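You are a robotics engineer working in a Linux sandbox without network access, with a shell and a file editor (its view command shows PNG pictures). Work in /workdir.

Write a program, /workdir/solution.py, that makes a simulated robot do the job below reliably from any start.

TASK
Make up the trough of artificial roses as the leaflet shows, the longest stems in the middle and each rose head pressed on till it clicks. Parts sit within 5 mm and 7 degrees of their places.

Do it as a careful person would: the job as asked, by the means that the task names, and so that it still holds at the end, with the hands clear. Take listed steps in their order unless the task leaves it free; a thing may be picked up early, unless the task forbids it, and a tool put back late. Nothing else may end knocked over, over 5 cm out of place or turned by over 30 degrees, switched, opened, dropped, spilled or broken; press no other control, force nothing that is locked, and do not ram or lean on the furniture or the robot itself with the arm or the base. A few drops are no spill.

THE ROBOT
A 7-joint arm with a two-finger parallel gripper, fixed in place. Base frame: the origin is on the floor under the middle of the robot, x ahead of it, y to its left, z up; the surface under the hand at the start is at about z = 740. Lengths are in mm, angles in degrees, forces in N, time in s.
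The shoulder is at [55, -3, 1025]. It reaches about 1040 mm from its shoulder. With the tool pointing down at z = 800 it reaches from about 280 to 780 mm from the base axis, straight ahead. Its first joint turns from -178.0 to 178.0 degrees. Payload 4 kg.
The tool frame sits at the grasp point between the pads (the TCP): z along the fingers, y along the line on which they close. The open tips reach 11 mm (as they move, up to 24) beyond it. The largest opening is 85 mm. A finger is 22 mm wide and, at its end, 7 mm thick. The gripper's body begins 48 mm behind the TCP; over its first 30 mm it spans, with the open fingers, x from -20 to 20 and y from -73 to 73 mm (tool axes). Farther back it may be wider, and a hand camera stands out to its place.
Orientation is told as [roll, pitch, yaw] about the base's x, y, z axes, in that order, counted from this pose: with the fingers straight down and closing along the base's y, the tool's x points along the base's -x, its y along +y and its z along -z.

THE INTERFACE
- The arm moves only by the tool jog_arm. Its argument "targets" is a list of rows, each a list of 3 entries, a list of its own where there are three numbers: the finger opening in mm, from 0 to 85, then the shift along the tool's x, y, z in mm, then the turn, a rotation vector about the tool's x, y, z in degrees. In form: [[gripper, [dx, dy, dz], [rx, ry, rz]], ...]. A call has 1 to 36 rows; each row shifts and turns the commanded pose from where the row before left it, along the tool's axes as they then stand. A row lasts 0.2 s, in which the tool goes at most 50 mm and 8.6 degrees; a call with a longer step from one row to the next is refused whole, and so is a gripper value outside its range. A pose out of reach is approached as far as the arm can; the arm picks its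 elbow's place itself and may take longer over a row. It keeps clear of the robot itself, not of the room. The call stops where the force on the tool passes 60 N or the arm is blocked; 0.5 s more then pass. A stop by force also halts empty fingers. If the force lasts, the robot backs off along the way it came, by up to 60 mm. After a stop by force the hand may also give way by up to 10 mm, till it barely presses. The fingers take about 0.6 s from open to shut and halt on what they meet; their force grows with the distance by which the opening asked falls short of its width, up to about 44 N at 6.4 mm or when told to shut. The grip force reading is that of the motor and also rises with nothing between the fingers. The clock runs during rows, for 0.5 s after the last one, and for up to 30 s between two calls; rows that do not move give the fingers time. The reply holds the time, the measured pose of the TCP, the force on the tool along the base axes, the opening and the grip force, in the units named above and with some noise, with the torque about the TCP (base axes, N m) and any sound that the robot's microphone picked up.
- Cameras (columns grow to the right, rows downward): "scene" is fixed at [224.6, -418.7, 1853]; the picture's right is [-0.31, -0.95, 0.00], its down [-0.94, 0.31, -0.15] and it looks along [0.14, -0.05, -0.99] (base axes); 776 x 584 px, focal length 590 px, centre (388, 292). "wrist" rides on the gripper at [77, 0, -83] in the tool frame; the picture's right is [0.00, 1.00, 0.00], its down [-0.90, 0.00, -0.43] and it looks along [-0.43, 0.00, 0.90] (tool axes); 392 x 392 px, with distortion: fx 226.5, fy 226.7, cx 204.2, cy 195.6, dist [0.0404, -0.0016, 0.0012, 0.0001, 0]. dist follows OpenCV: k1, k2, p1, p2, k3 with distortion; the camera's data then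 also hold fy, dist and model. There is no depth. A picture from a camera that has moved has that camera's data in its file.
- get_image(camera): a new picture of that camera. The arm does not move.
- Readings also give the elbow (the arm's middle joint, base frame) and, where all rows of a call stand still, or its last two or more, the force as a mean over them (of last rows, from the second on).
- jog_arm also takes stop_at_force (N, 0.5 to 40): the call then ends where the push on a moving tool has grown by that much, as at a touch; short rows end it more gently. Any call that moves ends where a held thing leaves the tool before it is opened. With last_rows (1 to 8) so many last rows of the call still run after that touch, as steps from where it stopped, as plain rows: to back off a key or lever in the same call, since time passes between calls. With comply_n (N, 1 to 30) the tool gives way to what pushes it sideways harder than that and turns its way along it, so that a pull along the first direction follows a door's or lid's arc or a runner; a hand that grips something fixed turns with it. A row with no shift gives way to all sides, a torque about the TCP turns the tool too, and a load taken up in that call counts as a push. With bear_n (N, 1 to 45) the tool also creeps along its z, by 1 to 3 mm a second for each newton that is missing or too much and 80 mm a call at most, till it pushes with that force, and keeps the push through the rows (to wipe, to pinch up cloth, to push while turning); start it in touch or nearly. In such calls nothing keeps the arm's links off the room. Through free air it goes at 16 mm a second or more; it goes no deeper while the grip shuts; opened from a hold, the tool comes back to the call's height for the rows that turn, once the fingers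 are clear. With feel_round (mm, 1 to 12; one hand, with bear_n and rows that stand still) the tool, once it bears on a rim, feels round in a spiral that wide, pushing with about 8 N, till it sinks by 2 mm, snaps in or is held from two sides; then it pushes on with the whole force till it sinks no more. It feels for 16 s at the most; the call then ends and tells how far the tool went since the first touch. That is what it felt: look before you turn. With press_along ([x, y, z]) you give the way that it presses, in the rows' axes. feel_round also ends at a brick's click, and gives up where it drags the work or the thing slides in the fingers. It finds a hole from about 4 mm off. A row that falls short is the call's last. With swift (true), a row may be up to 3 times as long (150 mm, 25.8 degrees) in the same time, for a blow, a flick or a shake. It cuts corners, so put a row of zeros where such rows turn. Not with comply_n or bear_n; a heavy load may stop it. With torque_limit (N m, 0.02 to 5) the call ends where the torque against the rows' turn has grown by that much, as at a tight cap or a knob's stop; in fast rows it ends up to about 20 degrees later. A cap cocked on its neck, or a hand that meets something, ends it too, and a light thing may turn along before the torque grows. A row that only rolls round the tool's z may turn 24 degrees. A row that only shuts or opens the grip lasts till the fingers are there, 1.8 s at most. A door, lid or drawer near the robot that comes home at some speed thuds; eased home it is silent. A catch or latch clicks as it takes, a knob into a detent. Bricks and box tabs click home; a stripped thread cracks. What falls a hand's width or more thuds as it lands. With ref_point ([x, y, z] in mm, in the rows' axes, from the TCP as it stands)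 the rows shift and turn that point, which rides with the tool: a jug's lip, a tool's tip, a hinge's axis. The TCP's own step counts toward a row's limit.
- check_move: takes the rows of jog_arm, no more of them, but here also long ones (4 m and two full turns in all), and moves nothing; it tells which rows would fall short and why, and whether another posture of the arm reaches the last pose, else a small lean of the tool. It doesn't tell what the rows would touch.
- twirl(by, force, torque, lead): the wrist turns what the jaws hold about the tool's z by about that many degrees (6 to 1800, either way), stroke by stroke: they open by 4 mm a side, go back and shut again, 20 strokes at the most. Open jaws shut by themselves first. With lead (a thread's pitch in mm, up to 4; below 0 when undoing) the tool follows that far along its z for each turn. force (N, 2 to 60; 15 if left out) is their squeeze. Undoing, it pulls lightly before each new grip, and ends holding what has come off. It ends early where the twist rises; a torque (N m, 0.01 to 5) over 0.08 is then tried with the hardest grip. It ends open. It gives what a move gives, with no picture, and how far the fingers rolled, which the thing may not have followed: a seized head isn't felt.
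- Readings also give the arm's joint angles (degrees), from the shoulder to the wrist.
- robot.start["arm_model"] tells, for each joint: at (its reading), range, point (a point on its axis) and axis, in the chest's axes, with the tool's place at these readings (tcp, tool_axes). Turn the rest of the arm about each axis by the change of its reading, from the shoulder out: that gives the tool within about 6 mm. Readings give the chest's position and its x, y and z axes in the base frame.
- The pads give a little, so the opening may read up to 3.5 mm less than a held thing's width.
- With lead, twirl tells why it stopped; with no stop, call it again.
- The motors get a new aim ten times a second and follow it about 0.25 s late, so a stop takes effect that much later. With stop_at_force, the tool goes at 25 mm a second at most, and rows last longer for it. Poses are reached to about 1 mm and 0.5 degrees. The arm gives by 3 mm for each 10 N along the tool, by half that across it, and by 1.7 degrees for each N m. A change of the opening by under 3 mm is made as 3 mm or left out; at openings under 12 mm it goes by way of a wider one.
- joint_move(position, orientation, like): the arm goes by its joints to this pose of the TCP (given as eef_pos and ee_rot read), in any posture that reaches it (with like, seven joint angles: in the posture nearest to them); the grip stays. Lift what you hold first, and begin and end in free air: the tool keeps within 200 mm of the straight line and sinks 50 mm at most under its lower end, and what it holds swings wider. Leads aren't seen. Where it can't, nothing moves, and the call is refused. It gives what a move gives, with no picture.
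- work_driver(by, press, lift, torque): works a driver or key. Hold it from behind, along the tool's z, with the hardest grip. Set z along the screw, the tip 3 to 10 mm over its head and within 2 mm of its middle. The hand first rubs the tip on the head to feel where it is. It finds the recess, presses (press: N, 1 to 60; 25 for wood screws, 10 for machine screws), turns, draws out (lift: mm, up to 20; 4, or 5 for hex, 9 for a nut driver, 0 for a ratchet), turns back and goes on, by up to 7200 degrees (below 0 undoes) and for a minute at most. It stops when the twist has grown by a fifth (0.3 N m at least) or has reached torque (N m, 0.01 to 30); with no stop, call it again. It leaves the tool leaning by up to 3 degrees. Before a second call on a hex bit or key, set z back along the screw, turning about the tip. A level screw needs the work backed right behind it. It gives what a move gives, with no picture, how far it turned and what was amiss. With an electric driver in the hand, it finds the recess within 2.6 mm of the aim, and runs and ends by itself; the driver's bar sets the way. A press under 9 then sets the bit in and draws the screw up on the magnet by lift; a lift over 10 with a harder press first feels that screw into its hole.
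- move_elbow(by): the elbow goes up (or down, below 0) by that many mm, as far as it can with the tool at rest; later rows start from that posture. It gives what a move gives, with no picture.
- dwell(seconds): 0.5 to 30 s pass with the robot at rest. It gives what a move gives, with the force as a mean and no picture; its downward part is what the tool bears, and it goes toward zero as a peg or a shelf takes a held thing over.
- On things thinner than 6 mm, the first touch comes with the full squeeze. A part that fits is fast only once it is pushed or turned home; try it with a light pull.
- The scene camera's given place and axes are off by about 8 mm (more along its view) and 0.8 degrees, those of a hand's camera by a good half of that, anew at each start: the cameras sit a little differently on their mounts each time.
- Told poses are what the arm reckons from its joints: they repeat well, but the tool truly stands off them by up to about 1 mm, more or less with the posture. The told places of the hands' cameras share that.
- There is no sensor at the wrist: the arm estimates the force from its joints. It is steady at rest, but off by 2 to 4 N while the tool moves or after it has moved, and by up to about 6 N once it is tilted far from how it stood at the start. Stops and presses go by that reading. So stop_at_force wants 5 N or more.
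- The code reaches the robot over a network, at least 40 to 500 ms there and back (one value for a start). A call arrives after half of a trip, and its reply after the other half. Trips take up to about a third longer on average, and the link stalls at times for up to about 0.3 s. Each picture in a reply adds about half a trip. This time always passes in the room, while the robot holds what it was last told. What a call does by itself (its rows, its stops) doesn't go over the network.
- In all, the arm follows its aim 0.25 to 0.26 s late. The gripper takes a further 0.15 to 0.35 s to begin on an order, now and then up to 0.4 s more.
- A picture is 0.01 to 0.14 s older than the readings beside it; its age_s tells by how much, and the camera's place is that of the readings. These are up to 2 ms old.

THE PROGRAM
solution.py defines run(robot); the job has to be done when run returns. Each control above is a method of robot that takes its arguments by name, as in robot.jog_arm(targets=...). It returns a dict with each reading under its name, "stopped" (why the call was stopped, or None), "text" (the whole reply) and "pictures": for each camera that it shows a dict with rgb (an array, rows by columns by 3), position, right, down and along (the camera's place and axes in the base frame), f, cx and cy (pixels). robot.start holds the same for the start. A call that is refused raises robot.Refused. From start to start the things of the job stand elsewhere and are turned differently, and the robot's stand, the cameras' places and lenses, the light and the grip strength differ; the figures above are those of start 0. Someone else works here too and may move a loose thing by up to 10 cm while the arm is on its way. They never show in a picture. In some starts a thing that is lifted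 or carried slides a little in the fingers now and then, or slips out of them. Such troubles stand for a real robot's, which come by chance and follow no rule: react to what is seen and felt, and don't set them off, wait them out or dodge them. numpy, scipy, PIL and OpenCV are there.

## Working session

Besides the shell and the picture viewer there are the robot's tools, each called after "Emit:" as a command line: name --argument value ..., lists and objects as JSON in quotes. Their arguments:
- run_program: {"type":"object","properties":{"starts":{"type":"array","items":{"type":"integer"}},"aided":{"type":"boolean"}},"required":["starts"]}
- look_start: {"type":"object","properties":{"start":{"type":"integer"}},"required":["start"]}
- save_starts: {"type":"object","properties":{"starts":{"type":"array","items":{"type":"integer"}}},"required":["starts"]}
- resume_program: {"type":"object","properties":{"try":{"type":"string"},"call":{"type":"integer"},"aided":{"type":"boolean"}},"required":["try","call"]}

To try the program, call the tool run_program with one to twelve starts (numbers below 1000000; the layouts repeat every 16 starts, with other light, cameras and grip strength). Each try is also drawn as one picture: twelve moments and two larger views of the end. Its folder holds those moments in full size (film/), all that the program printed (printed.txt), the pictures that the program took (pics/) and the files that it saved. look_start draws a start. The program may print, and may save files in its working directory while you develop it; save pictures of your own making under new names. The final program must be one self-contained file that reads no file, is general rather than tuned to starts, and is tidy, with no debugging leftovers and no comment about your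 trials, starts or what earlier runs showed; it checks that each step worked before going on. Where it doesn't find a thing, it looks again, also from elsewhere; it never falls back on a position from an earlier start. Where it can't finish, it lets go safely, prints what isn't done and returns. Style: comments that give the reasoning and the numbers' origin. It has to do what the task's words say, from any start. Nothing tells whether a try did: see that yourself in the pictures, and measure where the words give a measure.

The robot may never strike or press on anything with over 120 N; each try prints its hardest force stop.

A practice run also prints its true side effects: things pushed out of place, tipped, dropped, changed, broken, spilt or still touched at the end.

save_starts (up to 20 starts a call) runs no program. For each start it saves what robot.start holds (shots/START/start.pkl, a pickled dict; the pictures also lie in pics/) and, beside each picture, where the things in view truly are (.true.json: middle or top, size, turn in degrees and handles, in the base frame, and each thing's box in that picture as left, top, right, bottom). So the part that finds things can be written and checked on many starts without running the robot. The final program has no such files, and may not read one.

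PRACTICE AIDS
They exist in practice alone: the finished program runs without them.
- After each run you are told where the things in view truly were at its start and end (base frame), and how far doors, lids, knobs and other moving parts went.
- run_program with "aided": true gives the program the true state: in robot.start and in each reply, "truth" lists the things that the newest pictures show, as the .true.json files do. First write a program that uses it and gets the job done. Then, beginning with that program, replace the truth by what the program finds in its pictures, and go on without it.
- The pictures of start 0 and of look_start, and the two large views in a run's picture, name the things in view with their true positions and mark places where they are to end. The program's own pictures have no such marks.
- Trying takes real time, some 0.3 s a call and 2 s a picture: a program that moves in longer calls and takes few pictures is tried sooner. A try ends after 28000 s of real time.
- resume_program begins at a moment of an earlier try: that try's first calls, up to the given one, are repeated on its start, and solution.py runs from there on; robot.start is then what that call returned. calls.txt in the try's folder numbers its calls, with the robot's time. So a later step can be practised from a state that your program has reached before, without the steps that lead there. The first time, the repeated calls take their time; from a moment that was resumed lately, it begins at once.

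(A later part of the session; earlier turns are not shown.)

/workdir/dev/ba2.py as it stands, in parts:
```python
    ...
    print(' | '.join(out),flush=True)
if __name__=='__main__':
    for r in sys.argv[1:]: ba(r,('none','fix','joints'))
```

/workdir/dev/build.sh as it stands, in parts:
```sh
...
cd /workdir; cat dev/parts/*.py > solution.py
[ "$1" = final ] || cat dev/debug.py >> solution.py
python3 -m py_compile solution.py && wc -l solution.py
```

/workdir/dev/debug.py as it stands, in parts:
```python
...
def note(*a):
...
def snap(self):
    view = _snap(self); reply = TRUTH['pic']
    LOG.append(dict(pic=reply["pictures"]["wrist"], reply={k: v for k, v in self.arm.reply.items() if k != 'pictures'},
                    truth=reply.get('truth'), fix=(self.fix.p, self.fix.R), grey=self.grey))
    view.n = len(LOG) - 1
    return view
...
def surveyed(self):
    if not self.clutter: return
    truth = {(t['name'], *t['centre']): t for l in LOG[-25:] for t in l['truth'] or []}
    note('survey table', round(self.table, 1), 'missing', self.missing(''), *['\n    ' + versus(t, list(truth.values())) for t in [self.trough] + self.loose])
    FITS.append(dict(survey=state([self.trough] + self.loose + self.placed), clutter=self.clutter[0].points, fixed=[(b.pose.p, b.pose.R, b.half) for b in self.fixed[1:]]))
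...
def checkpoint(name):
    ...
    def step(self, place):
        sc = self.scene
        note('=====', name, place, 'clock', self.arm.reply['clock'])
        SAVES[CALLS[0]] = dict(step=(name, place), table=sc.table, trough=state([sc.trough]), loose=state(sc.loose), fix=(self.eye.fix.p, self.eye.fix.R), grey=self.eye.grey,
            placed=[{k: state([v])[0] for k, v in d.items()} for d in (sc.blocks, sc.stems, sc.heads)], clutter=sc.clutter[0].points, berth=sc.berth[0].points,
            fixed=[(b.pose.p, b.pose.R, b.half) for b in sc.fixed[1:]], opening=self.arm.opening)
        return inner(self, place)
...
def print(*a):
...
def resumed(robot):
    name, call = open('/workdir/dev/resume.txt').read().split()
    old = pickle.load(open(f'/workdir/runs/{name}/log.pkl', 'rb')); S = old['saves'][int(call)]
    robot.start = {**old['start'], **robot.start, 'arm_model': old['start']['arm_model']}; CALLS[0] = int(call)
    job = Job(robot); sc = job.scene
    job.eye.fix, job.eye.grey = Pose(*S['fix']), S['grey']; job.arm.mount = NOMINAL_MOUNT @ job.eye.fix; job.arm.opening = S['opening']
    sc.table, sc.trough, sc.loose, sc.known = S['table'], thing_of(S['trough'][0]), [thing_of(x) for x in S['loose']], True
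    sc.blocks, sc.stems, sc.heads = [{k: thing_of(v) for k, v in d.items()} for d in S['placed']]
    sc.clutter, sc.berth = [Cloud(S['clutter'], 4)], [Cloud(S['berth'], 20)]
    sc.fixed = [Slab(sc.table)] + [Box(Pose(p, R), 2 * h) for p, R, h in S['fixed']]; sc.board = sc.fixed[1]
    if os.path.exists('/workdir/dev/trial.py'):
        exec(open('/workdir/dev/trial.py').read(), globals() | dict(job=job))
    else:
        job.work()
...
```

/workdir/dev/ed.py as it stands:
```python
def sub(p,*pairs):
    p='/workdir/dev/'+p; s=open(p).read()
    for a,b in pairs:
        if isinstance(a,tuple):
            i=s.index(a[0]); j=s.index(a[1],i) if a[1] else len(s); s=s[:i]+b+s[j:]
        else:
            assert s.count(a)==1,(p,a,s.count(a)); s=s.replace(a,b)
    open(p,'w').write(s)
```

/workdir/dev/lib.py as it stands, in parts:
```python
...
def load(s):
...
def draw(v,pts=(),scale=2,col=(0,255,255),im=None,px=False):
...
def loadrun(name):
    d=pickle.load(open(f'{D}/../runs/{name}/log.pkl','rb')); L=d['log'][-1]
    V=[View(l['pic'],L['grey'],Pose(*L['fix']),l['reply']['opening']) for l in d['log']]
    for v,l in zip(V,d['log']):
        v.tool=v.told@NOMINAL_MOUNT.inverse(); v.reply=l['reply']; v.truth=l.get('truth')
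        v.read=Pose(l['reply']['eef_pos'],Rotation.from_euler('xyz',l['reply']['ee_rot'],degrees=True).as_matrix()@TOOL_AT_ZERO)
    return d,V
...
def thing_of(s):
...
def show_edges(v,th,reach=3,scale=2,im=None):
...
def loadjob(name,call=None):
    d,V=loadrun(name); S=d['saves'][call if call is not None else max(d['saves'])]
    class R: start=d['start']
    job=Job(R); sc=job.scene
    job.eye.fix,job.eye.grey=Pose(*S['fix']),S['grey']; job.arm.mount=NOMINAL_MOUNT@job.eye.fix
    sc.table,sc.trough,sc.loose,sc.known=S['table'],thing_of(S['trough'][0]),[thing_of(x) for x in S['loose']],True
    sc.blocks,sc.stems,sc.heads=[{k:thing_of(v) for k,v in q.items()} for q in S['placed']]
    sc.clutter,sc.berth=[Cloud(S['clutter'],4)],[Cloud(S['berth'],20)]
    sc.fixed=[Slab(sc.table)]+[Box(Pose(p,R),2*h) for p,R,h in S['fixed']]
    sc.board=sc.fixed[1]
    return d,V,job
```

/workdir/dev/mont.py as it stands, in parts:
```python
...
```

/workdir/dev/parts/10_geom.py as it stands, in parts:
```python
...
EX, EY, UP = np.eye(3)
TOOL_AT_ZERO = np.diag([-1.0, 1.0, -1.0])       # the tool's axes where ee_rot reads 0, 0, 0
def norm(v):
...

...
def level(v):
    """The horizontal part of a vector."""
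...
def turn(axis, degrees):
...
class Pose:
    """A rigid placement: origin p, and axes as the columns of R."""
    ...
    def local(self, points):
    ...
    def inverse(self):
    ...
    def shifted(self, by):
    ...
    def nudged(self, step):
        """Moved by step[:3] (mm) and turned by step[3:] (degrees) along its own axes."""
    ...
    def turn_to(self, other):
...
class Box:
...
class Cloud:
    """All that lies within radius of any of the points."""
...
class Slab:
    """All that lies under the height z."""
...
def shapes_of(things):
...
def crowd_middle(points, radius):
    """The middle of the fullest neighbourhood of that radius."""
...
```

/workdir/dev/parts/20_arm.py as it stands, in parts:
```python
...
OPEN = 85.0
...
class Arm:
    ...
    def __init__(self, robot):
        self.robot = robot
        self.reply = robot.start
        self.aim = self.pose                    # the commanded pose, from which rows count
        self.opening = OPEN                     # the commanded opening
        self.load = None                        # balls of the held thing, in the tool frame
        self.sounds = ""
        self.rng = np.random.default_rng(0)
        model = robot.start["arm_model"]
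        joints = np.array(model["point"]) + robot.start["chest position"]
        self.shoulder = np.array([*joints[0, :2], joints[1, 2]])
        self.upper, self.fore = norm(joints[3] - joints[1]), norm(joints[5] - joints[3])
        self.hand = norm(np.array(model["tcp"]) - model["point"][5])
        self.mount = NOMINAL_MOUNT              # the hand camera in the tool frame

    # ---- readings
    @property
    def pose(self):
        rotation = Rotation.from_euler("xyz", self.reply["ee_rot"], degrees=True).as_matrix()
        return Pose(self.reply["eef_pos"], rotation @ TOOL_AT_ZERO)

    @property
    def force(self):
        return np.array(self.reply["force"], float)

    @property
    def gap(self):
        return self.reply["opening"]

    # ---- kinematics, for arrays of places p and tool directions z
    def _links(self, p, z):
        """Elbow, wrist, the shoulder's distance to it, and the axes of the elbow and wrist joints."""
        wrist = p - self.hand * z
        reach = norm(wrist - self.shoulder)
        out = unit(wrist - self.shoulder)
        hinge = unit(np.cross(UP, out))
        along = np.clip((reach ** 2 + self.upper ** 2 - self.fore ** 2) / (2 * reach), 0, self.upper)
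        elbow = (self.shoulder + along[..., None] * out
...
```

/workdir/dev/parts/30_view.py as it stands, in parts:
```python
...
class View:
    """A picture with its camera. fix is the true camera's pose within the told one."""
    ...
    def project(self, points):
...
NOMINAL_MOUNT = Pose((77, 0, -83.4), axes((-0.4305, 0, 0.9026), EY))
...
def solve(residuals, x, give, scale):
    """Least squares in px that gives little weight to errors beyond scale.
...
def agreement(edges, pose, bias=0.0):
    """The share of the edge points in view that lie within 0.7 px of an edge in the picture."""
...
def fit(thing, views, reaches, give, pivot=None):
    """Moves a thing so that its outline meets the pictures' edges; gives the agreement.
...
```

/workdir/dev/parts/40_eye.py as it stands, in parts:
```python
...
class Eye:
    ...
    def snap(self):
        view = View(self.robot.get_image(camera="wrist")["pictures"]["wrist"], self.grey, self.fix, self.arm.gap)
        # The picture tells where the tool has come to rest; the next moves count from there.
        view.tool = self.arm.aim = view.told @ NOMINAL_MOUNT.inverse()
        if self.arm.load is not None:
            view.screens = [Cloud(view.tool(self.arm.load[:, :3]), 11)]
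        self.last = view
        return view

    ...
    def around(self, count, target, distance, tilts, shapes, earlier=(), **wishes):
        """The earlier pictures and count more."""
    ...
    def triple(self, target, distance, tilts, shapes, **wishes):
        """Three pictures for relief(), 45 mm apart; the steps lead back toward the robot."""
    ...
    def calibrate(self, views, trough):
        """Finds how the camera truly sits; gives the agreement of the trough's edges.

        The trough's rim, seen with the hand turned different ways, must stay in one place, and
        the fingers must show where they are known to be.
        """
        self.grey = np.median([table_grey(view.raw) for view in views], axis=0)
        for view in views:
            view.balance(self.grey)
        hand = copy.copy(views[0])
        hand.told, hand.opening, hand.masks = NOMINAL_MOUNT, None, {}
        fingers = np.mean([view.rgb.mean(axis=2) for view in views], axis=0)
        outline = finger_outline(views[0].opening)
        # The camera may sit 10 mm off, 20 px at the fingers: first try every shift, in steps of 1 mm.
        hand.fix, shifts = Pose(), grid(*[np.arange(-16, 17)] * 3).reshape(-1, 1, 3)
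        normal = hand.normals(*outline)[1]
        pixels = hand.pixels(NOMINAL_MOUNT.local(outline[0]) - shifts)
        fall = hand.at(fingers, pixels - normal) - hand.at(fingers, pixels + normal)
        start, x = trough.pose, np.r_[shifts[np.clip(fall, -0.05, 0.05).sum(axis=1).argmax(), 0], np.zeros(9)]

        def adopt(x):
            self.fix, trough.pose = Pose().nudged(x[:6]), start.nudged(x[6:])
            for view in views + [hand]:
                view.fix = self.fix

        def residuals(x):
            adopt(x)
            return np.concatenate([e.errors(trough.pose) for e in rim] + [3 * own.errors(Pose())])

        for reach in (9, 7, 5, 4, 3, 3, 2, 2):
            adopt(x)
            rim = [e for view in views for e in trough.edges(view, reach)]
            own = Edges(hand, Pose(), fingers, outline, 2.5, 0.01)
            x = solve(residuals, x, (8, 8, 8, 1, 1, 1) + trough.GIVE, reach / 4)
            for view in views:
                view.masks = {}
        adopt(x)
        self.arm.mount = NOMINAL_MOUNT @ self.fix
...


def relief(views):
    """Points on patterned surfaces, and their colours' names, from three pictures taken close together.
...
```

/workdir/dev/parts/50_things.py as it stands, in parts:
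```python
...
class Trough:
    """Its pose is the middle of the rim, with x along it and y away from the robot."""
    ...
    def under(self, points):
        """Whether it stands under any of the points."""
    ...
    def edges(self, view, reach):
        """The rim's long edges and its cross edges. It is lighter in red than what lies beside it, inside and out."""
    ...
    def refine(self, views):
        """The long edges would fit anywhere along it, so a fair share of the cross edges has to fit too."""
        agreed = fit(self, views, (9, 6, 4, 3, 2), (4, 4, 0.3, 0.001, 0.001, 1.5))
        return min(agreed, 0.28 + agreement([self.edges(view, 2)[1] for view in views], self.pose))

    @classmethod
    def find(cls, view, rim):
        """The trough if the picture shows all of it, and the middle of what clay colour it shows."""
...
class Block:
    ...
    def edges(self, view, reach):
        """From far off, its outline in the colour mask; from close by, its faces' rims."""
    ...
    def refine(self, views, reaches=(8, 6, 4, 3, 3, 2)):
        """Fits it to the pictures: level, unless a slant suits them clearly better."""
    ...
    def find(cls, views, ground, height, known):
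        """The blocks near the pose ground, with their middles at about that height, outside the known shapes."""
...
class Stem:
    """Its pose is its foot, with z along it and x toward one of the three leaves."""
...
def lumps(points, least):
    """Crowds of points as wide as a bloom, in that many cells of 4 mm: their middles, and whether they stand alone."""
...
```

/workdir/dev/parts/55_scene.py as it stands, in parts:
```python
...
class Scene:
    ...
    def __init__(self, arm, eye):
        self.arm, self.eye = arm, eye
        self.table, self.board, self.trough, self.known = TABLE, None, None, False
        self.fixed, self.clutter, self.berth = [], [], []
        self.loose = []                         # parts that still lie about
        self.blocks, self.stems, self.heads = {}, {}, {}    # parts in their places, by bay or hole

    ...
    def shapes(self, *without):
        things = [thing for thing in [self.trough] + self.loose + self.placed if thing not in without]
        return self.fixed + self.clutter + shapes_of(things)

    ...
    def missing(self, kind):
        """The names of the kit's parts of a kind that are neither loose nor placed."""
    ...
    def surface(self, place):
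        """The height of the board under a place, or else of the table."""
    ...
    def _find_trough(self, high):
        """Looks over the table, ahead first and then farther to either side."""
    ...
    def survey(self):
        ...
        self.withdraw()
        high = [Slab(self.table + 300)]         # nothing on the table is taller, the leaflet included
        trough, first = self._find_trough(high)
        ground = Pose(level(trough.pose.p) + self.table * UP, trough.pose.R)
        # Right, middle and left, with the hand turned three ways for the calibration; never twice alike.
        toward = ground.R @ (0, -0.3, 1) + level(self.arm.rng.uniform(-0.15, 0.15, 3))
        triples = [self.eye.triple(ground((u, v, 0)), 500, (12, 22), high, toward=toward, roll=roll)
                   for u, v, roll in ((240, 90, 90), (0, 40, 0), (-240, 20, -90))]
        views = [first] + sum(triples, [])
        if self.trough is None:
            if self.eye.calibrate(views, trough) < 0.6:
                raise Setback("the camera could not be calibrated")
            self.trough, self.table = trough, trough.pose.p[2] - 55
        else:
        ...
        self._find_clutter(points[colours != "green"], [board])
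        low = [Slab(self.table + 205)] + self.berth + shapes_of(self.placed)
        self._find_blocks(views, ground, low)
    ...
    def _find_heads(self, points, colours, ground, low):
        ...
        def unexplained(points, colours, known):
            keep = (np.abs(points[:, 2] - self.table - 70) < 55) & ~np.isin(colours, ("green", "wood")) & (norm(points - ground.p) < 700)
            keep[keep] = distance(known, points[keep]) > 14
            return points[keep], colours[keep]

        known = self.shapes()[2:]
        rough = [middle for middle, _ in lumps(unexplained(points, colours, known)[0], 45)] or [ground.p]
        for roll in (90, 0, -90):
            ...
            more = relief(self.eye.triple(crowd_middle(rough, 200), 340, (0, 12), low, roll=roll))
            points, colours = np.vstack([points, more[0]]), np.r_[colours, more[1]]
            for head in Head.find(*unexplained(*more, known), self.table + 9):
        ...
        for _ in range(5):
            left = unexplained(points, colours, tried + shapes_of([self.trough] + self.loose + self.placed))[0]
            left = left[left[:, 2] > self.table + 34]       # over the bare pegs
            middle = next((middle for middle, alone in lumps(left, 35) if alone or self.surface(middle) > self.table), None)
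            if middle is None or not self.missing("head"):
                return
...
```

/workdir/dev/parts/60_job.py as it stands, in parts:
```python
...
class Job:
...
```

View /tmp/a.png

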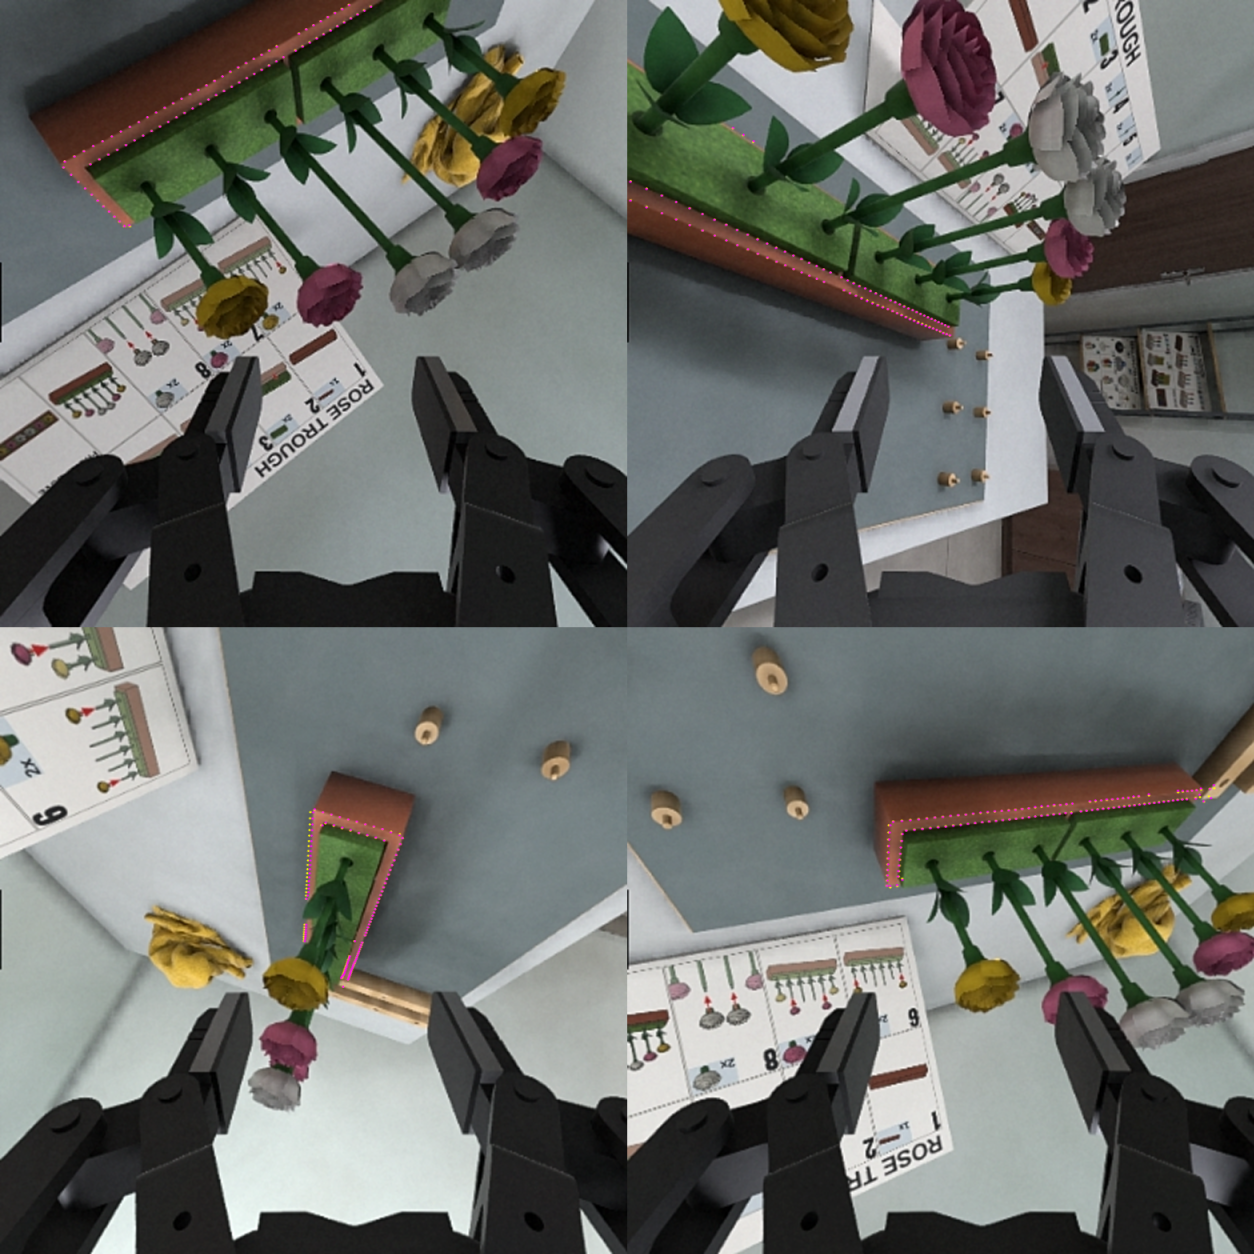

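```bash
cd /workdir; sed -n 1,152p dev/parts/10_geom.py | grep -v '^\s*$' | sed -n '20,125p'; cat dev/parts/00_head.py
```

```text
def axes(z, x_hint):
    """A rotation with the given z whose x lies as near to x_hint as it can."""
    z = unit(z)
    if norm(np.cross(z, unit(x_hint))) < 1e-4:
        x_hint = EX if abs(z[0]) < 0.9 else EY
    y = unit(np.cross(z, x_hint))
    return np.column_stack([np.cross(y, z), y, z])
class Pose:
    """A rigid placement: origin p, and axes as the columns of R."""
    def __init__(self, p=(0, 0, 0), R=None):
        self.p = np.array(p, float)
        self.R = np.eye(3) if R is None else np.array(R, float)
    x = property(lambda self: self.R[:, 0])
    y = property(lambda self: self.R[:, 1])
    z = property(lambda self: self.R[:, 2])
    def __matmul__(self, other):
        return Pose(self.p + self.R @ other.p, self.R @ other.R)
    def __call__(self, points):
        return np.asarray(points, float) @ self.R.T + self.p
    def local(self, points):
        return (np.asarray(points, float) - self.p) @ self.R
    def inverse(self):
        return Pose(-self.R.T @ self.p, self.R.T)
    def shifted(self, by):
        return Pose(self.p + by, self.R)
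    def nudged(self, step):
        """Moved by step[:3] (mm) and turned by step[3:] (degrees) along its own axes."""
        return self @ Pose(step[:3], Rotation.from_rotvec(step[3:6], degrees=True).as_matrix())
    def turn_to(self, other):
        return Rotation.from_matrix(self.R.T @ other.R).as_rotvec(degrees=True)
    def steps_to(self, other, length, degrees):
        """Even steps to another pose, of at most that length and turn."""
        spin = self.turn_to(other)
        count = max(1, int(np.ceil(max(norm(other.p - self.p) / length, norm(spin) / degrees))))
        return [Pose(self.p + t * (other.p - self.p), self.nudged(np.r_[0, 0, 0, t * spin]).R)
                for t in np.arange(1, count + 1) / count]
class Box:
    def __init__(self, pose, size):
        self.pose, self.half = pose, np.array(size, float) / 2
    def distance(self, points):
        out = np.abs(self.pose.local(points)) - self.half
        return norm(np.maximum(out, 0)) + np.minimum(out.max(axis=-1), 0)
class Rod:
    """All that lies within radius of the segment from a to b."""
    def __init__(self, a, b, radius):
        self.a, self.span, self.radius = np.array(a, float), np.subtract(b, a), radius
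    def distance(self, points):
        rel = points - self.a
        t = np.clip(rel @ self.span / max(self.span @ self.span, 1e-9), 0, 1)
        return norm(rel - t[..., None] * self.span) - self.radius
class Drum:
    """A cylinder round the pose's z, from the height low to high."""
    def __init__(self, pose, low, high, radius):
        self.pose, self.half = pose.shifted(pose.z * (low + high) / 2), np.array([radius, (high - low) / 2])
    def distance(self, points):
        local = self.pose.local(points)
        out = np.stack([norm(local[..., :2]), np.abs(local[..., 2])], axis=-1) - self.half
        return norm(np.maximum(out, 0)) + np.minimum(out.max(axis=-1), 0)
class Cloud:
    """All that lies within radius of any of the points."""
    def __init__(self, points, radius):
        self.points, self.tree, self.radius = points, cKDTree(points), radius
    def distance(self, points):
        """Exact up to 120, which is all that matters; beyond, it tells no more than the truth."""
        outside = norm(points - points.clip(self.tree.mins, self.tree.maxes))
        return np.minimum(self.tree.query(points, distance_upper_bound=120)[0], outside.clip(120)) - self.radius
class Slab:
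    """All that lies under the height z."""
    def __init__(self, z):
        self.z = z
    def distance(self, points):
        return points[..., 2] - self.z
def distance(shapes, points):
    return np.min([shape.distance(points) for shape in shapes], axis=0)
def shapes_of(things):
    return [shape for thing in things for shape in thing.shapes()]
def crowd_middle(points, radius):
    """The middle of the fullest neighbourhood of that radius."""
    cells = 12.0 * np.unique(np.rint(np.array(points) / 12), axis=0)
    near = max(cKDTree(cells).query_ball_point(cells, radius), key=len)
    return np.percentile(cells[near], (2, 98), axis=0).mean(axis=0)
"""Makes up the rose trough in the leaflet's order.

Moss blocks go into the two bays, stems into the moss from the outside in (short, medium, long),
and the heads onto them (yellow, pink, white). Everything is measured with the hand camera, whose
mount is calibrated first. Every move is planned against a model of what the pictures showed.
Lengths are in mm, angles in degrees, forces in N; places are in the base frame unless stated.
"""
import contextlib
import copy
import itertools

import cv2
import numpy as np
from scipy import ndimage
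from scipy.spatial import cKDTree
from scipy.spatial.transform import Rotation
```

```bash
cd /workdir; python3 - <<'E'
import sys; sys.path.insert(0,'/workdir/dev')
from ed import sub
sub('parts/10_geom.py',
('''def distance(shapes, points):''','''class Outside:
    """All that lies outside a shape."""

    def __init__(self, shape):
        self.shape = shape

    def distance(self, points):
        return -self.shape.distance(points)


def distance(shapes, points):'''))
sub('parts/20_arm.py',
('''        model = robot.start["arm_model"]
        joints = np.array(model["point"]) + robot.start["chest position"]
''','''        self.model = model = robot.start["arm_model"]
        self.joints = joints = np.array(model["point"]) + robot.start["chest position"]
'''),
('''        self.aim = self.pose                    # the commanded pose, from which rows count
        self.opening = OPEN ''','''        self.opening = OPEN '''),
('''        self.mount = NOMINAL_MOUNT              # the hand camera in the tool frame
''','''        self.mount = NOMINAL_MOUNT              # the hand camera in the tool frame
        self.zeros = np.zeros(7)                # what has to be added to the joints' readings
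        self.aim = self.pose                    # the commanded pose, from which rows count
'''),
('''        return Pose(self.reply["eef_pos"], rotation @ TOOL_AT_ZERO)
''','''        return self.righted(Pose(self.reply["eef_pos"], rotation @ TOOL_AT_ZERO), self.screws())
'''),
('''    # ---- kinematics, for arrays''','''    def screws(self):
        """For each joint as it stands: the shift and turn, in the base frame, that one more degree gives the hand."""
        moved, rows = Pose(), []
        for point, axis, by in zip(self.joints, self.model["axis"], np.subtract(self.reply["joint angles"], self.model["at"])):
            rows.append(np.r_[np.radians(np.cross(moved(point), moved.R @ axis)), moved.R @ axis])
            moved = moved @ Pose(point, turn(axis, by)) @ Pose(-point)
        return np.array(rows)

    def righted(self, told, screws):
        """The true pose of the tool or its camera."""
        return Pose().nudged(self.zeros @ screws) @ told

    # ---- kinematics, for arrays'''))
sub('parts/40_eye.py',
('''        # The picture tells where the tool has come to rest; the next moves count from there.
''','''        view.screws = self.arm.screws()
        view.told = self.arm.righted(view.told, view.screws)
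        # The picture tells where the tool has come to rest; the next moves count from there.
'''),
('''        """Finds how the camera truly sits; gives the agreement of the trough's edges.

        The trough's rim, seen with the hand turned different ways, must stay in one place, and
        the fingers must show where they are known to be.
        """
''','''        """Finds how the camera truly sits and how the joints misread; tells whether the edges then agree.

        The trough's rim, seen with the arm in different postures, must stay in one place, and
        the fingers must show where they are known to be.
        """
'''),
('''        start, x = trough.pose, np.r_[shifts[np.clip(fall, -0.05, 0.05).sum(axis=1).argmax(), 0], np.zeros(9)]

        def adopt(x):
            self.fix, trough.pose = Pose().nudged(x[:6]), start.nudged(x[6:])
            for view in views + [hand]:
                view.fix = self.fix
''','''        x = np.r_[shifts[np.clip(fall, -0.05, 0.05).sum(axis=1).argmax(), 0], np.zeros(16)]
        start, told = trough.pose, [view.told for view in views]

        def adopt(x):
            self.fix = hand.fix = Pose().nudged(x[:6])
            trough.pose, self.arm.zeros = start.nudged(x[6:12]), x[12:]
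            for view, pose in zip(views, told):
                view.fix, view.told = self.fix, self.arm.righted(pose, view.screws)
'''),
('''            x = solve(residuals, x, (8, 8, 8, 1, 1, 1) + trough.GIVE, reach / 4)
''','''            # 0.05 degrees at a joint make the millimetre by which the tool may be off.
            x = solve(residuals, x, (8, 8, 8, 1, 1, 1) + trough.GIVE + (0.05,) * 7, reach / 4)
'''),
('''        adopt(x)
        self.arm.mount = NOMINAL_MOUNT @ self.fix
        return min(agreement(rim, trough.pose), agreement([own], Pose()))
''','''        adopt(x)
        agreed = min(agreement(rim, trough.pose), agreement([own], Pose())) > 0.6
        if not agreed:
            adopt(0 * x)
        self.arm.mount, self.arm.aim = NOMINAL_MOUNT @ self.fix, self.last.told @ NOMINAL_MOUNT.inverse()
        return agreed
'''))
sub('parts/50_things.py',
('''        agreed = fit(self, views, (9, 6, 4, 3, 2), (4, 4, 0.3, 0.001, 0.001, 1.5))
        return min(agreed, 0.28 + agreement([self.edges(view, 2)[1] for view in views], self.pose))
''','''        start, best = self.pose, (-1, None)
        # A wide search may take one edge of the rim for the other, so it has to do clearly better.
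        for reaches, give, lead in (((3, 2, 2), 1, 0), ((9, 6, 4, 3, 2), 4, 0.15)):
            self.pose = start
            agreed = fit(self, views, reaches, (give, give, 0.3, 0.001, 0.001, 0.4 * give))
            agreed = min(agreed, 0.28 + agreement([self.edges(view, 2)[1] for view in views], self.pose))
            if agreed > best[0] + lead:
                best = (agreed, self.pose)
            if agreed > 0.75:
                break
        agreed, self.pose = best
        return agreed
'''))
sub('parts/55_scene.py',
('''        self.fixed, self.clutter, self.berth = [], [], []
''','''        self.fixed, self.clutter, self.berth, self.fence = [], [], [], []
'''),
("        return self.fixed + self.clutter + shapes_of(things)","        return self.fixed + self.clutter + self.fence + shapes_of(things)"),
('''        high = [Slab(self.table + 300)]         # nothing on the table is taller, the leaflet included
        trough, first = self._find_trough(high)
        ground = Pose(level(trough.pose.p) + self.table * UP, trough.pose.R)
''','''        high = [Slab(self.table + 300)]         # nothing on the table is taller, the leaflet included
        trough, first = self._find_trough(high + self.fence)
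        ground = Pose(level(trough.pose.p) + self.table * UP, trough.pose.R)
        # A wall stands 130 off the table's end. Walls are too plain for depth, so the arm stays in this box.
        self.fence = self.fence or [Outside(Box(ground, (1400, 1540, 4000)))]
        high += self.fence
'''),
('''            if self.eye.calibrate(views, trough) < 0.6:
''','''            if not self.eye.calibrate(self.eye.around(3, trough.pose.p, 470, (32, 40), high, views[1::3]) + views[::3] + views[2::3], trough):
'''),
("low = [Slab(self.table + 205)] + self.berth + shapes_of(self.placed)","low = [Slab(self.table + 205)] + self.fence + self.berth + shapes_of(self.placed)"),
)
E
grep -n "def turn" -A4 dev/parts/10_geom.py; grep -n "130 off" dev/parts/55_scene.py
```

```text
31:def turn(axis, degrees):
32-    return Rotation.from_rotvec(unit(axis) * degrees, degrees=True).as_matrix()
33-
34-
35-def axes(z, x_hint):
--
74:    def turn_to(self, other):
75-        return Rotation.from_matrix(self.R.T @ other.R).as_rotvec(degrees=True)
76-
77-    def steps_to(self, other, length, degrees):
78-        """Even steps to another pose, of at most that length and turn."""
212:        # A wall stands 130 off the table's end. Walls are too plain for depth, so the arm stays in this box.
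```

```bash
cd /workdir; python3 - <<'E'
import sys; sys.path.insert(0,'/workdir/dev')
from ed import sub
sub('parts/55_scene.py',
('''            if not self.eye.calibrate(self.eye.around(3, trough.pose.p, 470, (32, 40), high, views[1::3]) + views[::3] + views[2::3], trough):
''','''            if not self.eye.calibrate(views + self.eye.around(3, trough.pose.p, 470, (32, 40), high), trough):
'''),
("        # A wall stands 130 off the table's end. Walls are too plain for depth, so the arm stays in this box.",
 "        # Walls are too plain to give depth, and one stands 730 from the trough: the arm stays in this box."),
('''            keep = (np.abs(points[:, 2] - self.table - 70) < 55) & ~np.isin(colours, ("green", "wood")) & (norm(points - ground.p) < 700)
''','''            keep = (np.abs(points[:, 2] - self.table - 70) < 55) & ~np.isin(colours, ("green", "wood"))
            # Near the board, but not on the robot's own stand.
            keep &= (self.board.distance(points) < 250) & (norm(level(points - self.arm.shoulder)) > 250)
'''),
(('''        known = self.shapes()[2:]
        rough =''','''            points, colours = np.vstack([points, more[0]])'''),
'''        def rough(known, least):
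            """Lumps of what is left over the bare pegs."""
            left = unexplained(points, colours, known)[0]
            return lumps(left[left[:, 2] > self.table + 34], least)

        known = self.shapes()[2:]
        for roll in (90, 0, -90):
            if not self.missing("head"):
                return
            middles = [middle for middle, _ in rough(known + shapes_of(self.loose), 45)] or [ground.p]
            more = relief(self.eye.triple(crowd_middle(middles, 200), 340, (0, 12), low, roll=roll))
'''),
('''            left = unexplained(points, colours, tried + shapes_of([self.trough] + self.loose + self.placed))[0]
            left = left[left[:, 2] > self.table + 34]       # over the bare pegs
            middle = next((middle for middle, alone in lumps(left, 35) if alone or self.surface(middle) > self.table), None)
''','''            left = rough(tried + shapes_of([self.trough] + self.loose + self.placed), 35)
            middle = next((middle for middle, alone in left if alone or self.surface(middle) > self.table), None)
'''))
sub('debug.py',
("fix=(self.fix.p, self.fix.R), grey=self.grey))","fix=(self.fix.p, self.fix.R), grey=self.grey, zeros=self.arm.zeros, screws=view.screws))"),
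("fix=(self.eye.fix.p, self.eye.fix.R), grey=self.eye.grey,","fix=(self.eye.fix.p, self.eye.fix.R), grey=self.eye.grey, zeros=self.arm.zeros,"),
("    sc.fixed = [Slab(sc.table)] +","    job.arm.zeros = S.get('zeros', np.zeros(7)); job.arm.aim = job.arm.pose; sc.fence = [Outside(Box(sc.trough.pose, (1400, 1540, 4000)))]\n    sc.fixed = [Slab(sc.table)] +"),
("    note('survey table', round(self.table, 1),","    note('survey table', round(self.table, 1), 'zeros', self.arm.zeros.round(2),"),
)
sub('lib.py',
("        v.tool=v.told@NOMINAL_MOUNT.inverse(); v.reply","        if 'zeros' in l: v.screws=l['screws']; v.told=Pose().nudged(L['zeros']@v.screws)@v.told\n        v.tool=v.told@NOMINAL_MOUNT.inverse(); v.reply"),
("    sc.board=sc.fixed[1]\n","    sc.board=sc.fixed[1]; sc.fence=[Outside(Box(sc.trough.pose,(1400,1540,4000)))]\n"))
E
sed -n '/def _find_heads/,$p' dev/parts/55_scene.py; cat dev/ed.py
```

```text
    def _find_heads(self, points, colours, ground, low):
        """The overview tells roughly where the heads are; closer pictures show each of them."""
        def unexplained(points, colours, known):
            keep = (np.abs(points[:, 2] - self.table - 70) < 55) & ~np.isin(colours, ("green", "wood"))
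            # Near the board, but not on the robot's own stand.
            keep &= (self.board.distance(points) < 250) & (norm(level(points - self.arm.shoulder)) > 250)
            keep[keep] = distance(known, points[keep]) > 14
            return points[keep], colours[keep]

        def rough(known, least):
            """Lumps of what is left over the bare pegs."""
            left = unexplained(points, colours, known)[0]
            return lumps(left[left[:, 2] > self.table + 34], least)

        known = self.shapes()[2:]
        for roll in (90, 0, -90):
            if not self.missing("head"):
                return
            middles = [middle for middle, _ in rough(known + shapes_of(self.loose), 45)] or [ground.p]
            more = relief(self.eye.triple(crowd_middle(middles, 200), 340, (0, 12), low, roll=roll))
            points, colours = np.vstack([points, more[0]]), np.r_[colours, more[1]]
            for head in Head.find(*unexplained(*more, known), self.table + 9):
                if distance(shapes_of(self.loose) + known, head.pose((0, 0, 30))) > 12 and head.name in self.missing("head"):
                    self.loose.append(head)
        # Heads that have fallen, or touch each other, take a look from all round.
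        tried = self.fixed[2:]
        for _ in range(5):
            left = rough(tried + shapes_of([self.trough] + self.loose + self.placed), 35)
            middle = next((middle for middle, alone in left if alone or self.surface(middle) > self.table), None)
            if middle is None or not self.missing("head"):
                return
            head = Head(Pose(level(middle) + self.surface(middle) * UP), "white", self.surface(middle))
            try:
                views = self.eye.around(2, middle, 230, (25, 40), self.roomy(), screens=self.shapes())
                self.locate(head, views)
                head.tell_colour(views)
                self.loose.append(head)
            except Setback:
                tried.append(Cloud([middle], 20))
def sub(p,*pairs):
    p='/workdir/dev/'+p; s=open(p).read()
    for a,b in pairs:
        if isinstance(a,tuple):
            i=s.index(a[0]); j=s.index(a[1],i) if a[1] else len(s); s=s[:i]+b+s[j:]
        else:
            assert s.count(a)==1,(p,a,s.count(a)); s=s.replace(a,b)
    open(p,'w').write(s)
```

```bash
cd /workdir; cat > dev/ctest.py <<'E'
"""replays calibration (+3 oblique views), the stem search, head aim and trough tracking"""
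import sys,re,time; sys.path.insert(0,'/workdir/dev')
from lib import *
def recal(run,quiet=False):
    d=pickle.load(open(f'/workdir/runs/{run}/log.pkl','rb'))
    class R: start=d['start']
    job=Job(R); arm,eye=job.arm,job.eye
    def mk(l):
        arm.reply=l['reply']; v=View(l['pic'],eye.grey,eye.fix,l['reply']['opening']); v.screws=arm.screws(); v.told=arm.righted(v.told,v.screws)
        v.tool=v.told@NOMINAL_MOUNT.inverse(); v.truth=l.get('truth'); v.reply=l['reply']; return v
    V=[mk(l) for l in d['log'][:20]]
    same=lambda i:norm(V[i].pose.turn_to(V[i+1].pose))<1 and norm(V[i].pose.turn_to(V[i+2].pose))<1
    k=next(i for i in range(8) if same(i) and same(i+3) and same(i+6))
    tr,_=Trough.find(V[k-1],795); eye.last=V[k+11]; t=time.process_time()
    ok=eye.calibrate(V[k-1:k+12],tr)
    T=next(t for l in d['log'] for t in l['truth'] or [] if 'trough' in t['name'])
    if not quiet: print(run,ok,'zeros',arm.zeros.round(2),'terr',(tr.pose((0,0,-23))-T['centre']).round(1),f'{time.process_time()-t:.0f}s',end=' ')
    return d,[mk(l) for l in d['log']],tr,k,job
if __name__=='__main__':
  for run in sys.argv[1:]:
    d,V,tr,k,job=recal(run); table=tr.pose.p[2]-55
    f=[f for f in d['fits'] if 'survey' in f][0]; S=[thing_of(s) for s in f['survey']]
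    solids=shapes_of([tr]+[s for s in S if isinstance(s,Block)])
    found,_=Stem.find([V[i] for i in (k+3,k+6,k+9,k+10,k+11,k+12)],table,lambda p:table+13,solids,[],np.random.default_rng(0))
    print('stems',len(found),end=' ')
    ground=Pose(level(tr.pose.p)+table*UP,tr.pose.R)
    pts,col=map(np.concatenate,zip(*[relief(V[i:i+3]) for i in (k,k+3,k+6)]))
    fx=[Box(Pose(p,R),2*h) for p,R,h in f['fixed']]
    known=solids+shapes_of(found)+fx[1:]+[Cloud(f['clutter'],4)]
    keep=(np.abs(pts[:,2]-table-70)<55)&~np.isin(col,('green','wood'))&(fx[0].distance(pts)<250)&(norm(level(pts-job.arm.shoulder))>250)&(pts[:,2]>table+34)
    keep[keep]=distance(known,pts[keep])>14
    M=[m for m,a in lumps(pts[keep],45)]
    print('lumps',len(M),ground.local(crowd_middle(M,200)).round()[:2])
    o=[]
    for n,f in enumerate(d['fits']):
        if 'before' in f and f['before'][0][0]=='Trough':
            T=[t for i in f['views'] for t in V[i].truth or [] if 'trough' in t['name']]
            t=copy.copy(tr); t.screens=shapes_of([thing_of(s) for s in f['scene'][1:]]); q=t.refine([V[i] for i in f['views']])
            if q>=.5: tr=t
            if T: o.append((q,*tr.pose.R.T[:2]@(tr.pose((0,0,-23))-T[-1]['centre'])))
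    o=np.array(o)
    if len(o): print('   trough n',len(o),'fail',(o[:,0]<.5).sum(),'along',np.percentile(o[:,1],(0,10,50,90,100)).round(1),'across',np.percentile(o[:,2],(0,10,50,90,100)).round(1),flush=True)
E
(python3 dev/ctest.py 030_start105 030_start100 030_start101 030_start102 030_start103 030_start104 > /tmp/o1 2>&1 &  python3 dev/ctest.py 030_start106 030_start107 030_start108 030_start109 030_start110 030_start111 > /tmp/o2 2>&1; wait); cat /tmp/o1 /tmp/o2
```

```text
030_start105 True zeros [-0.    0.04 -0.01  0.03  0.14  0.02 -0.02] terr [ 0.4 -0.8 -0.2] 2s stems 6 lumps 6 [ 261. -107.]
   trough n 5 fail 0 along [0.3 0.3 0.3 0.4 0.4] across [0.8 0.8 0.9 1.  1. ]
030_start100 True zeros [-0.   -0.02 -0.02  0.    0.01 -0.   -0.01] terr [-0.4 -0.1 -0.7] 2s stems 6 lumps 5 [273. -90.]
   trough n 29 fail 0 along [-1.  -0.6 -0.   0.5  0.9] across [-0.9 -0.7 -0.3  0.1  0.4]
030_start101 True zeros [-0.   -0.02 -0.03  0.06 -0.04  0.04 -0.01] terr [-0.1  0.1 -0.3] 2s stems 6 lumps 6 [ 257. -110.]
   trough n 42 fail 10 along [-1.5 -0.7 -0.3  9.9 10.5] across [-3.9 -3.7 -0.7 -0.4 -0.2]
030_start102 True zeros [-0.    0.01 -0.06  0.01 -0.07  0.01 -0.  ] terr [ 0.7  0.3 -0.5] 2s stems 6 lumps 6 [ 259. -107.]
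   trough n 32 fail 1 along [-9.8 -1.1 -0.6 -0.3 -0.2] across [-1.6 -0.8 -0.1  0.2  0.4]
030_start103 True zeros [ 0.    0.   -0.01  0.01 -0.01  0.02 -0.02] terr [0.7 1.3 0.3] 2s stems 6 lumps 6 [ 260. -108.]
   trough n 29 fail 1 along [-1.7 -1.6 -0.8 -0.3 -0.2] across [-0.9 -0.7 -0.2  0.3  0.5]
030_start104 True zeros [-0.    0.01 -0.03 -0.02 -0.03  0.   -0.  ] terr [ 0.4  1.9 -0.4] 2s stems 6 lumps 6 [ 255. -102.]
   trough n 41 fail 8 along [-2.1 -1.8 -1.3 21.6 21.6] across [-6.6 -6.6 -1.  -0.6 -0.5]
030_start106 True zeros [-0.   -0.01 -0.02 -0.01 -0.01  0.02 -0.02] terr [-0.9  0.9 -0.7] 2s stems 6 lumps 6 [ 255. -105.]
030_start107 True zeros [ 0.    0.    0.01  0.02 -0.    0.02 -0.02] terr [-0.5  0.9  0.3] 2s stems 6 lumps 6 [ 259. -107.]
   trough n 29 fail 0 along [-1.4 -0.3  0.   0.4  0.5] across [-1.8 -1.5 -1.1 -0.8 -0.6]
030_start108 True zeros [ 0.    0.03 -0.03 -0.   -0.05  0.   -0.02] terr [ 0.2  1.  -0.4] 2s stems 6 lumps 6 [ 257. -111.]
   trough n 30 fail 0 along [-0.9 -0.8 -0.6  0.   2.8] across [-1.  -0.6  0.3  0.7  0.9]
030_start109 True zeros [-0.    0.02 -0.04  0.05 -0.06  0.02 -0.02] terr [0.8 0.1 0. ] 2s stems 6 lumps 5 [246. -88.]
   trough n 36 fail 5 along [-16.7 -16.7  -0.    0.3   0.7] across [-0.4  0.1  0.6  2.9  2.9]
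030_start110 True zeros [ 0.    0.01 -0.02 -0.   -0.   -0.09  0.  ] terr [ 0.  -1.2 -0.8] 2s stems 6 lumps 6 [ 262. -103.]
   trough n 31 fail 1 along [-11.3   0.3   1.1   1.7   2.1] across [-1.1 -0.6  0.2  0.7  0.9]
030_start111 True zeros [-0.    0.01  0.01 -0.04  0.02  0.03  0.01] terr [-0.5  0.4 -0.8] 2s stems 6 lumps 7 [ 269. -102.]
   trough n 29 fail 1 along [-0.8 -0.3  0.   0.4  0.6] across [-1.7 -1.4 -0.9 -0.2  0.1]
```

```bash
cd /workdir; cat > dev/ttest.py <<'E'
import sys; sys.path.insert(0,'/workdir/dev')
from ctest import *
for run in sys.argv[1:]:
    d,V,tr,k,job=recal(run,True); o=[]
    for n,f in enumerate(d['fits']):
        if 'before' in f and f['before'][0][0]=='Trough':
            T=[t for i in f['views'] for t in V[i].truth or [] if 'trough' in t['name']]
            if not T: continue
            views=[V[i] for i in f['views']]; S=[thing_of(s) for s in f['scene']]
            for s in S[1:]:
                if S[0].under(s.pose.p): s.pose=tr.pose@S[0].pose.inverse()@s.pose
            err=lambda t:(t.pose.R.T[:2]@(t.pose((0,0,-23))-T[-1]['centre'])).round(1)
            rows=[]
            for reaches,give in (((3,2,2),1),((9,6,4,3,2),4)):
                t=copy.copy(tr); t.screens=shapes_of(S[1:]); a=fit(t,views,reaches,(give,give,.3,.001,.001,.4*give)); E=[t.edges(v,2)[1] for v in views]
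                rows.append((round(a,2),round(agreement(E,t.pose),2),int(sum(e.expected for e in E)),err(t).tolist()))
            t=copy.copy(tr); t.screens=shapes_of(S[1:]); q=t.refine(views)
            e0=err(tr); bad=q<.5 or norm(err(t))>2.8
            if bad: print(run[-3:],n,f['views'],'from',e0,'q%.2f'%q,*rows,flush=True)
            elif q>=.5: tr=t
E
(python3 dev/ttest.py 030_start101 030_start102 030_start103 030_start104 > /tmp/o1 2>&1 &  python3 dev/ttest.py 030_start108 030_start109 030_start110 030_start111 > /tmp/o2 2>&1; wait); cat /tmp/o1 /tmp/o2 | sed 's/np.float64//g'
```

```text
101 106 [175, 176] from [-1.1 -2.3] q0.28 ((0.57), (0.0), 3, [-1.1, -3.7]) ((0.57), (0.0), 3, [-0.0, -3.9])
101 107 [178, 179] from [-1.1 -2.3] q0.47 ((0.43), (0.0), 15, [-1.1, -3.7]) ((0.47), (0.5), 20, [7.1, -4.1])
101 108 [181, 182] from [-1.1 -2.3] q0.28 ((0.49), (0.0), 5, [-1.1, -3.9]) ((0.51), (0.0), 6, [-5.6, -3.9])
101 109 [183, 184] from [-1.1 -2.3] q0.43 ((0.43), (0.21), 24, [-0.2, -3.6]) ((0.42), (0.24), 25, [-0.0, -3.9])
101 110 [186, 187] from [-1.1 -2.3] q0.48 ((0.41), (0.0), 12, [-1.1, -3.6]) ((0.48), (0.63), 19, [6.9, -3.9])
101 111 [189, 190] from [-1.1 -2.3] q0.49 ((0.45), (0.0), 5, [-1.1, -3.6]) ((0.49), (0.67), 9, [6.6, -4.1])
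101 112 [192, 193, 194, 195, 196, 197, 198, 199, 200, 201] from [-1.1 -2.3] q0.73 ((0.69), (0.0), 27, [-1.1, -3.6]) ((0.73), (0.56), 36, [-8.1, -3.3])
101 114 [202, 203] from [-1.1 -2.3] q0.50 ((0.44), (0.0), 7, [-1.1, -3.6]) ((0.5), (0.64), 11, [6.6, -4.2])
101 115 [204, 205] from [-1.1 -2.3] q0.36 ((0.36), (0.29), 17, [-0.6, -3.4]) ((0.39), (0.33), 18, [-0.4, -3.9])
101 116 [204, 205, 206, 207] from [-1.1 -2.3] q0.42 ((0.42), (0.18), 28, [-0.6, -3.6]) ((0.43), (0.17), 30, [-0.3, -3.8])
101 117 [209, 210] from [-1.1 -2.3] q0.50 ((0.43), (0.0), 11, [-1.1, -3.3]) ((0.5), (0.5), 20, [7.6, -3.8])
102 16 [59, 60] from [-0.9  0.2] q0.45 ((0.45), (0.42), 65, [-1.2, 0.3]) ((0.45), (0.42), 65, [-1.2, 0.3])
102 94 [179, 180] from [-1.  -0.8] q0.78 ((0.78), (0.5), 18, [-2.7, -1.5]) ((0.78), (0.5), 18, [-3.1, -1.5])
102 95 [181, 182] from [-1.  -0.8] q0.63 ((0.67), (0.35), 34, [-3.0, -1.5]) ((0.69), (0.52), 33, [-3.4, -1.5])
103 12 [29, 30] from [-1.6 -0.5] q0.39 ((0.39), (0.31), 36, [-1.6, -0.8]) ((0.39), (0.31), 36, [-1.6, -0.8])
104 12 [37, 38] from [-1.8 -0.5] q0.42 ((0.42), (0.27), 48, [-1.8, -0.5]) ((0.43), (0.27), 48, [-1.8, -0.5])
104 63 [112, 113] from [-1.5 -1.1] q0.28 ((0.81), (0.0), 4, [-1.5, -1.0]) ((0.81), (0.0), 4, [-1.5, -1.0])
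104 98 [167, 168, 169, 170, 171, 172] from [-0.1 -2.6] q0.52 ((0.51), (0.0), 22, [-0.1, -3.9]) ((0.52), (0.62), 21, [7.1, -4.0])
104 99 [173, 174, 175, 176, 177, 178, 179, 180, 181, 182] from [-0.1 -2.6] q0.58 ((0.56), (0.09), 33, [-0.4, -3.6]) ((0.58), (0.32), 34, [7.1, -3.7])
104 101 [183, 184] from [-0.1 -2.6] q0.65 ((0.62), (0.0), 10, [-0.1, -3.5]) ((0.65), (0.56), 9, [7.1, -3.6])
104 102 [186, 187] from [-0.1 -2.6] q0.64 ((0.6), (0.0), 7, [-0.1, -3.6]) ((0.64), (0.38), 7, [5.8, -3.7])
104 103 [188, 189] from [-0.1 -2.6] q0.66 ((0.7), (0.0), 8, [-0.0, -3.9]) ((0.73), (0.38), 6, [5.4, -4.0])
104 104 [190, 191] from [-0.1 -2.6] q0.61 ((0.69), (0.0), 10, [-0.1, -3.6]) ((0.73), (0.33), 9, [6.1, -4.0])
104 105 [190, 191, 192, 193] from [-0.1 -2.6] q0.54 ((0.5), (0.0), 14, [-0.1, -3.5]) ((0.54), (0.4), 15, [7.1, -3.9])
104 106 [190, 191, 192, 193, 194, 195] from [-0.1 -2.6] q0.54 ((0.57), (0.0), 21, [-0.1, -3.7]) ((0.56), (0.26), 23, [6.9, -4.0])
108 101 [187, 188] from [0.6 0.7] q0.84 ((0.84), (0.76), 33, [2.8, 0.8]) ((0.87), (0.94), 33, [3.1, 0.8])
109 91 [148, 149, 150, 151] from [-0.6 -0.1] q0.77 ((0.77), (0.61), 66, [-3.8, 0.8]) ((0.77), (0.61), 66, [-4.1, 0.8])
109 92 [153, 154] from [-0.6 -0.1] q0.87 ((0.87), (0.84), 32, [-4.4, 0.7]) ((0.89), (0.94), 32, [-4.9, 0.8])
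109 93 [156, 157] from [-0.6 -0.1] q0.77 ((0.77), (0.82), 45, [-3.4, 0.5]) ((0.78), (0.84), 45, [-3.8, 0.5])
109 94 [156, 157, 158, 159] from [-0.6 -0.1] q0.61 ((0.61), (0.51), 72, [-3.5, 0.8]) ((0.61), (0.52), 69, [-3.8, 0.9])
109 95 [161, 162, 163, 164, 165, 166, 167, 168, 169, 170] from [-0.6 -0.1] q0.48 ((0.63), (0.02), 116, [-1.5, 0.6]) ((0.65), (0.2), 94, [4.7, 0.5])
109 98 [171, 172, 173, 174] from [-0.2  0.7] q0.60 ((0.54), (0.1), 90, [-0.9, 2.3]) ((0.62), (0.32), 77, [-16.5, 2.9])
110 12 [30, 31] from [0.6 0.2] q0.36 ((0.36), (0.18), 61, [1.0, 0.6]) ((0.36), (0.18), 61, [1.1, 0.6])
111 12 [30, 31] from [-0.2 -0.3] q0.46 ((0.46), (0.3), 89, [-0.2, -0.4]) ((0.46), (0.3), 89, [-0.2, -0.4])
```

```bash
cd /workdir; cat > /tmp/v.py <<'E'
import sys; sys.path.insert(0,'/workdir/dev')
from ctest import *
ims=[]
d,V,tr,k,job=recal('030_start109',True)
f=d['fits'][92]; S=[thing_of(s) for s in f['scene']]
tr.pose=tr.pose.shifted(np.array([-.5,.5,0])*0)
tr.screens=shapes_of(S[1:])
for i in (153,154,156,157):
    im=show_edges(V[i],tr,3,5); c=np.clip(V[i].project(tr.pose((150,0,0)))*5,190,392*5-190).astype(int)
    raw=draw(V[i],scale=5)
    ims.append(np.vstack([x[c[1]-190:c[1]+190,c[0]-190:c[0]+190] for x in (im,raw)]))
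cv2.imwrite('/tmp/a.png',np.hstack(ims))
E
python3 /tmp/v.py
```

```text
(no output)
```

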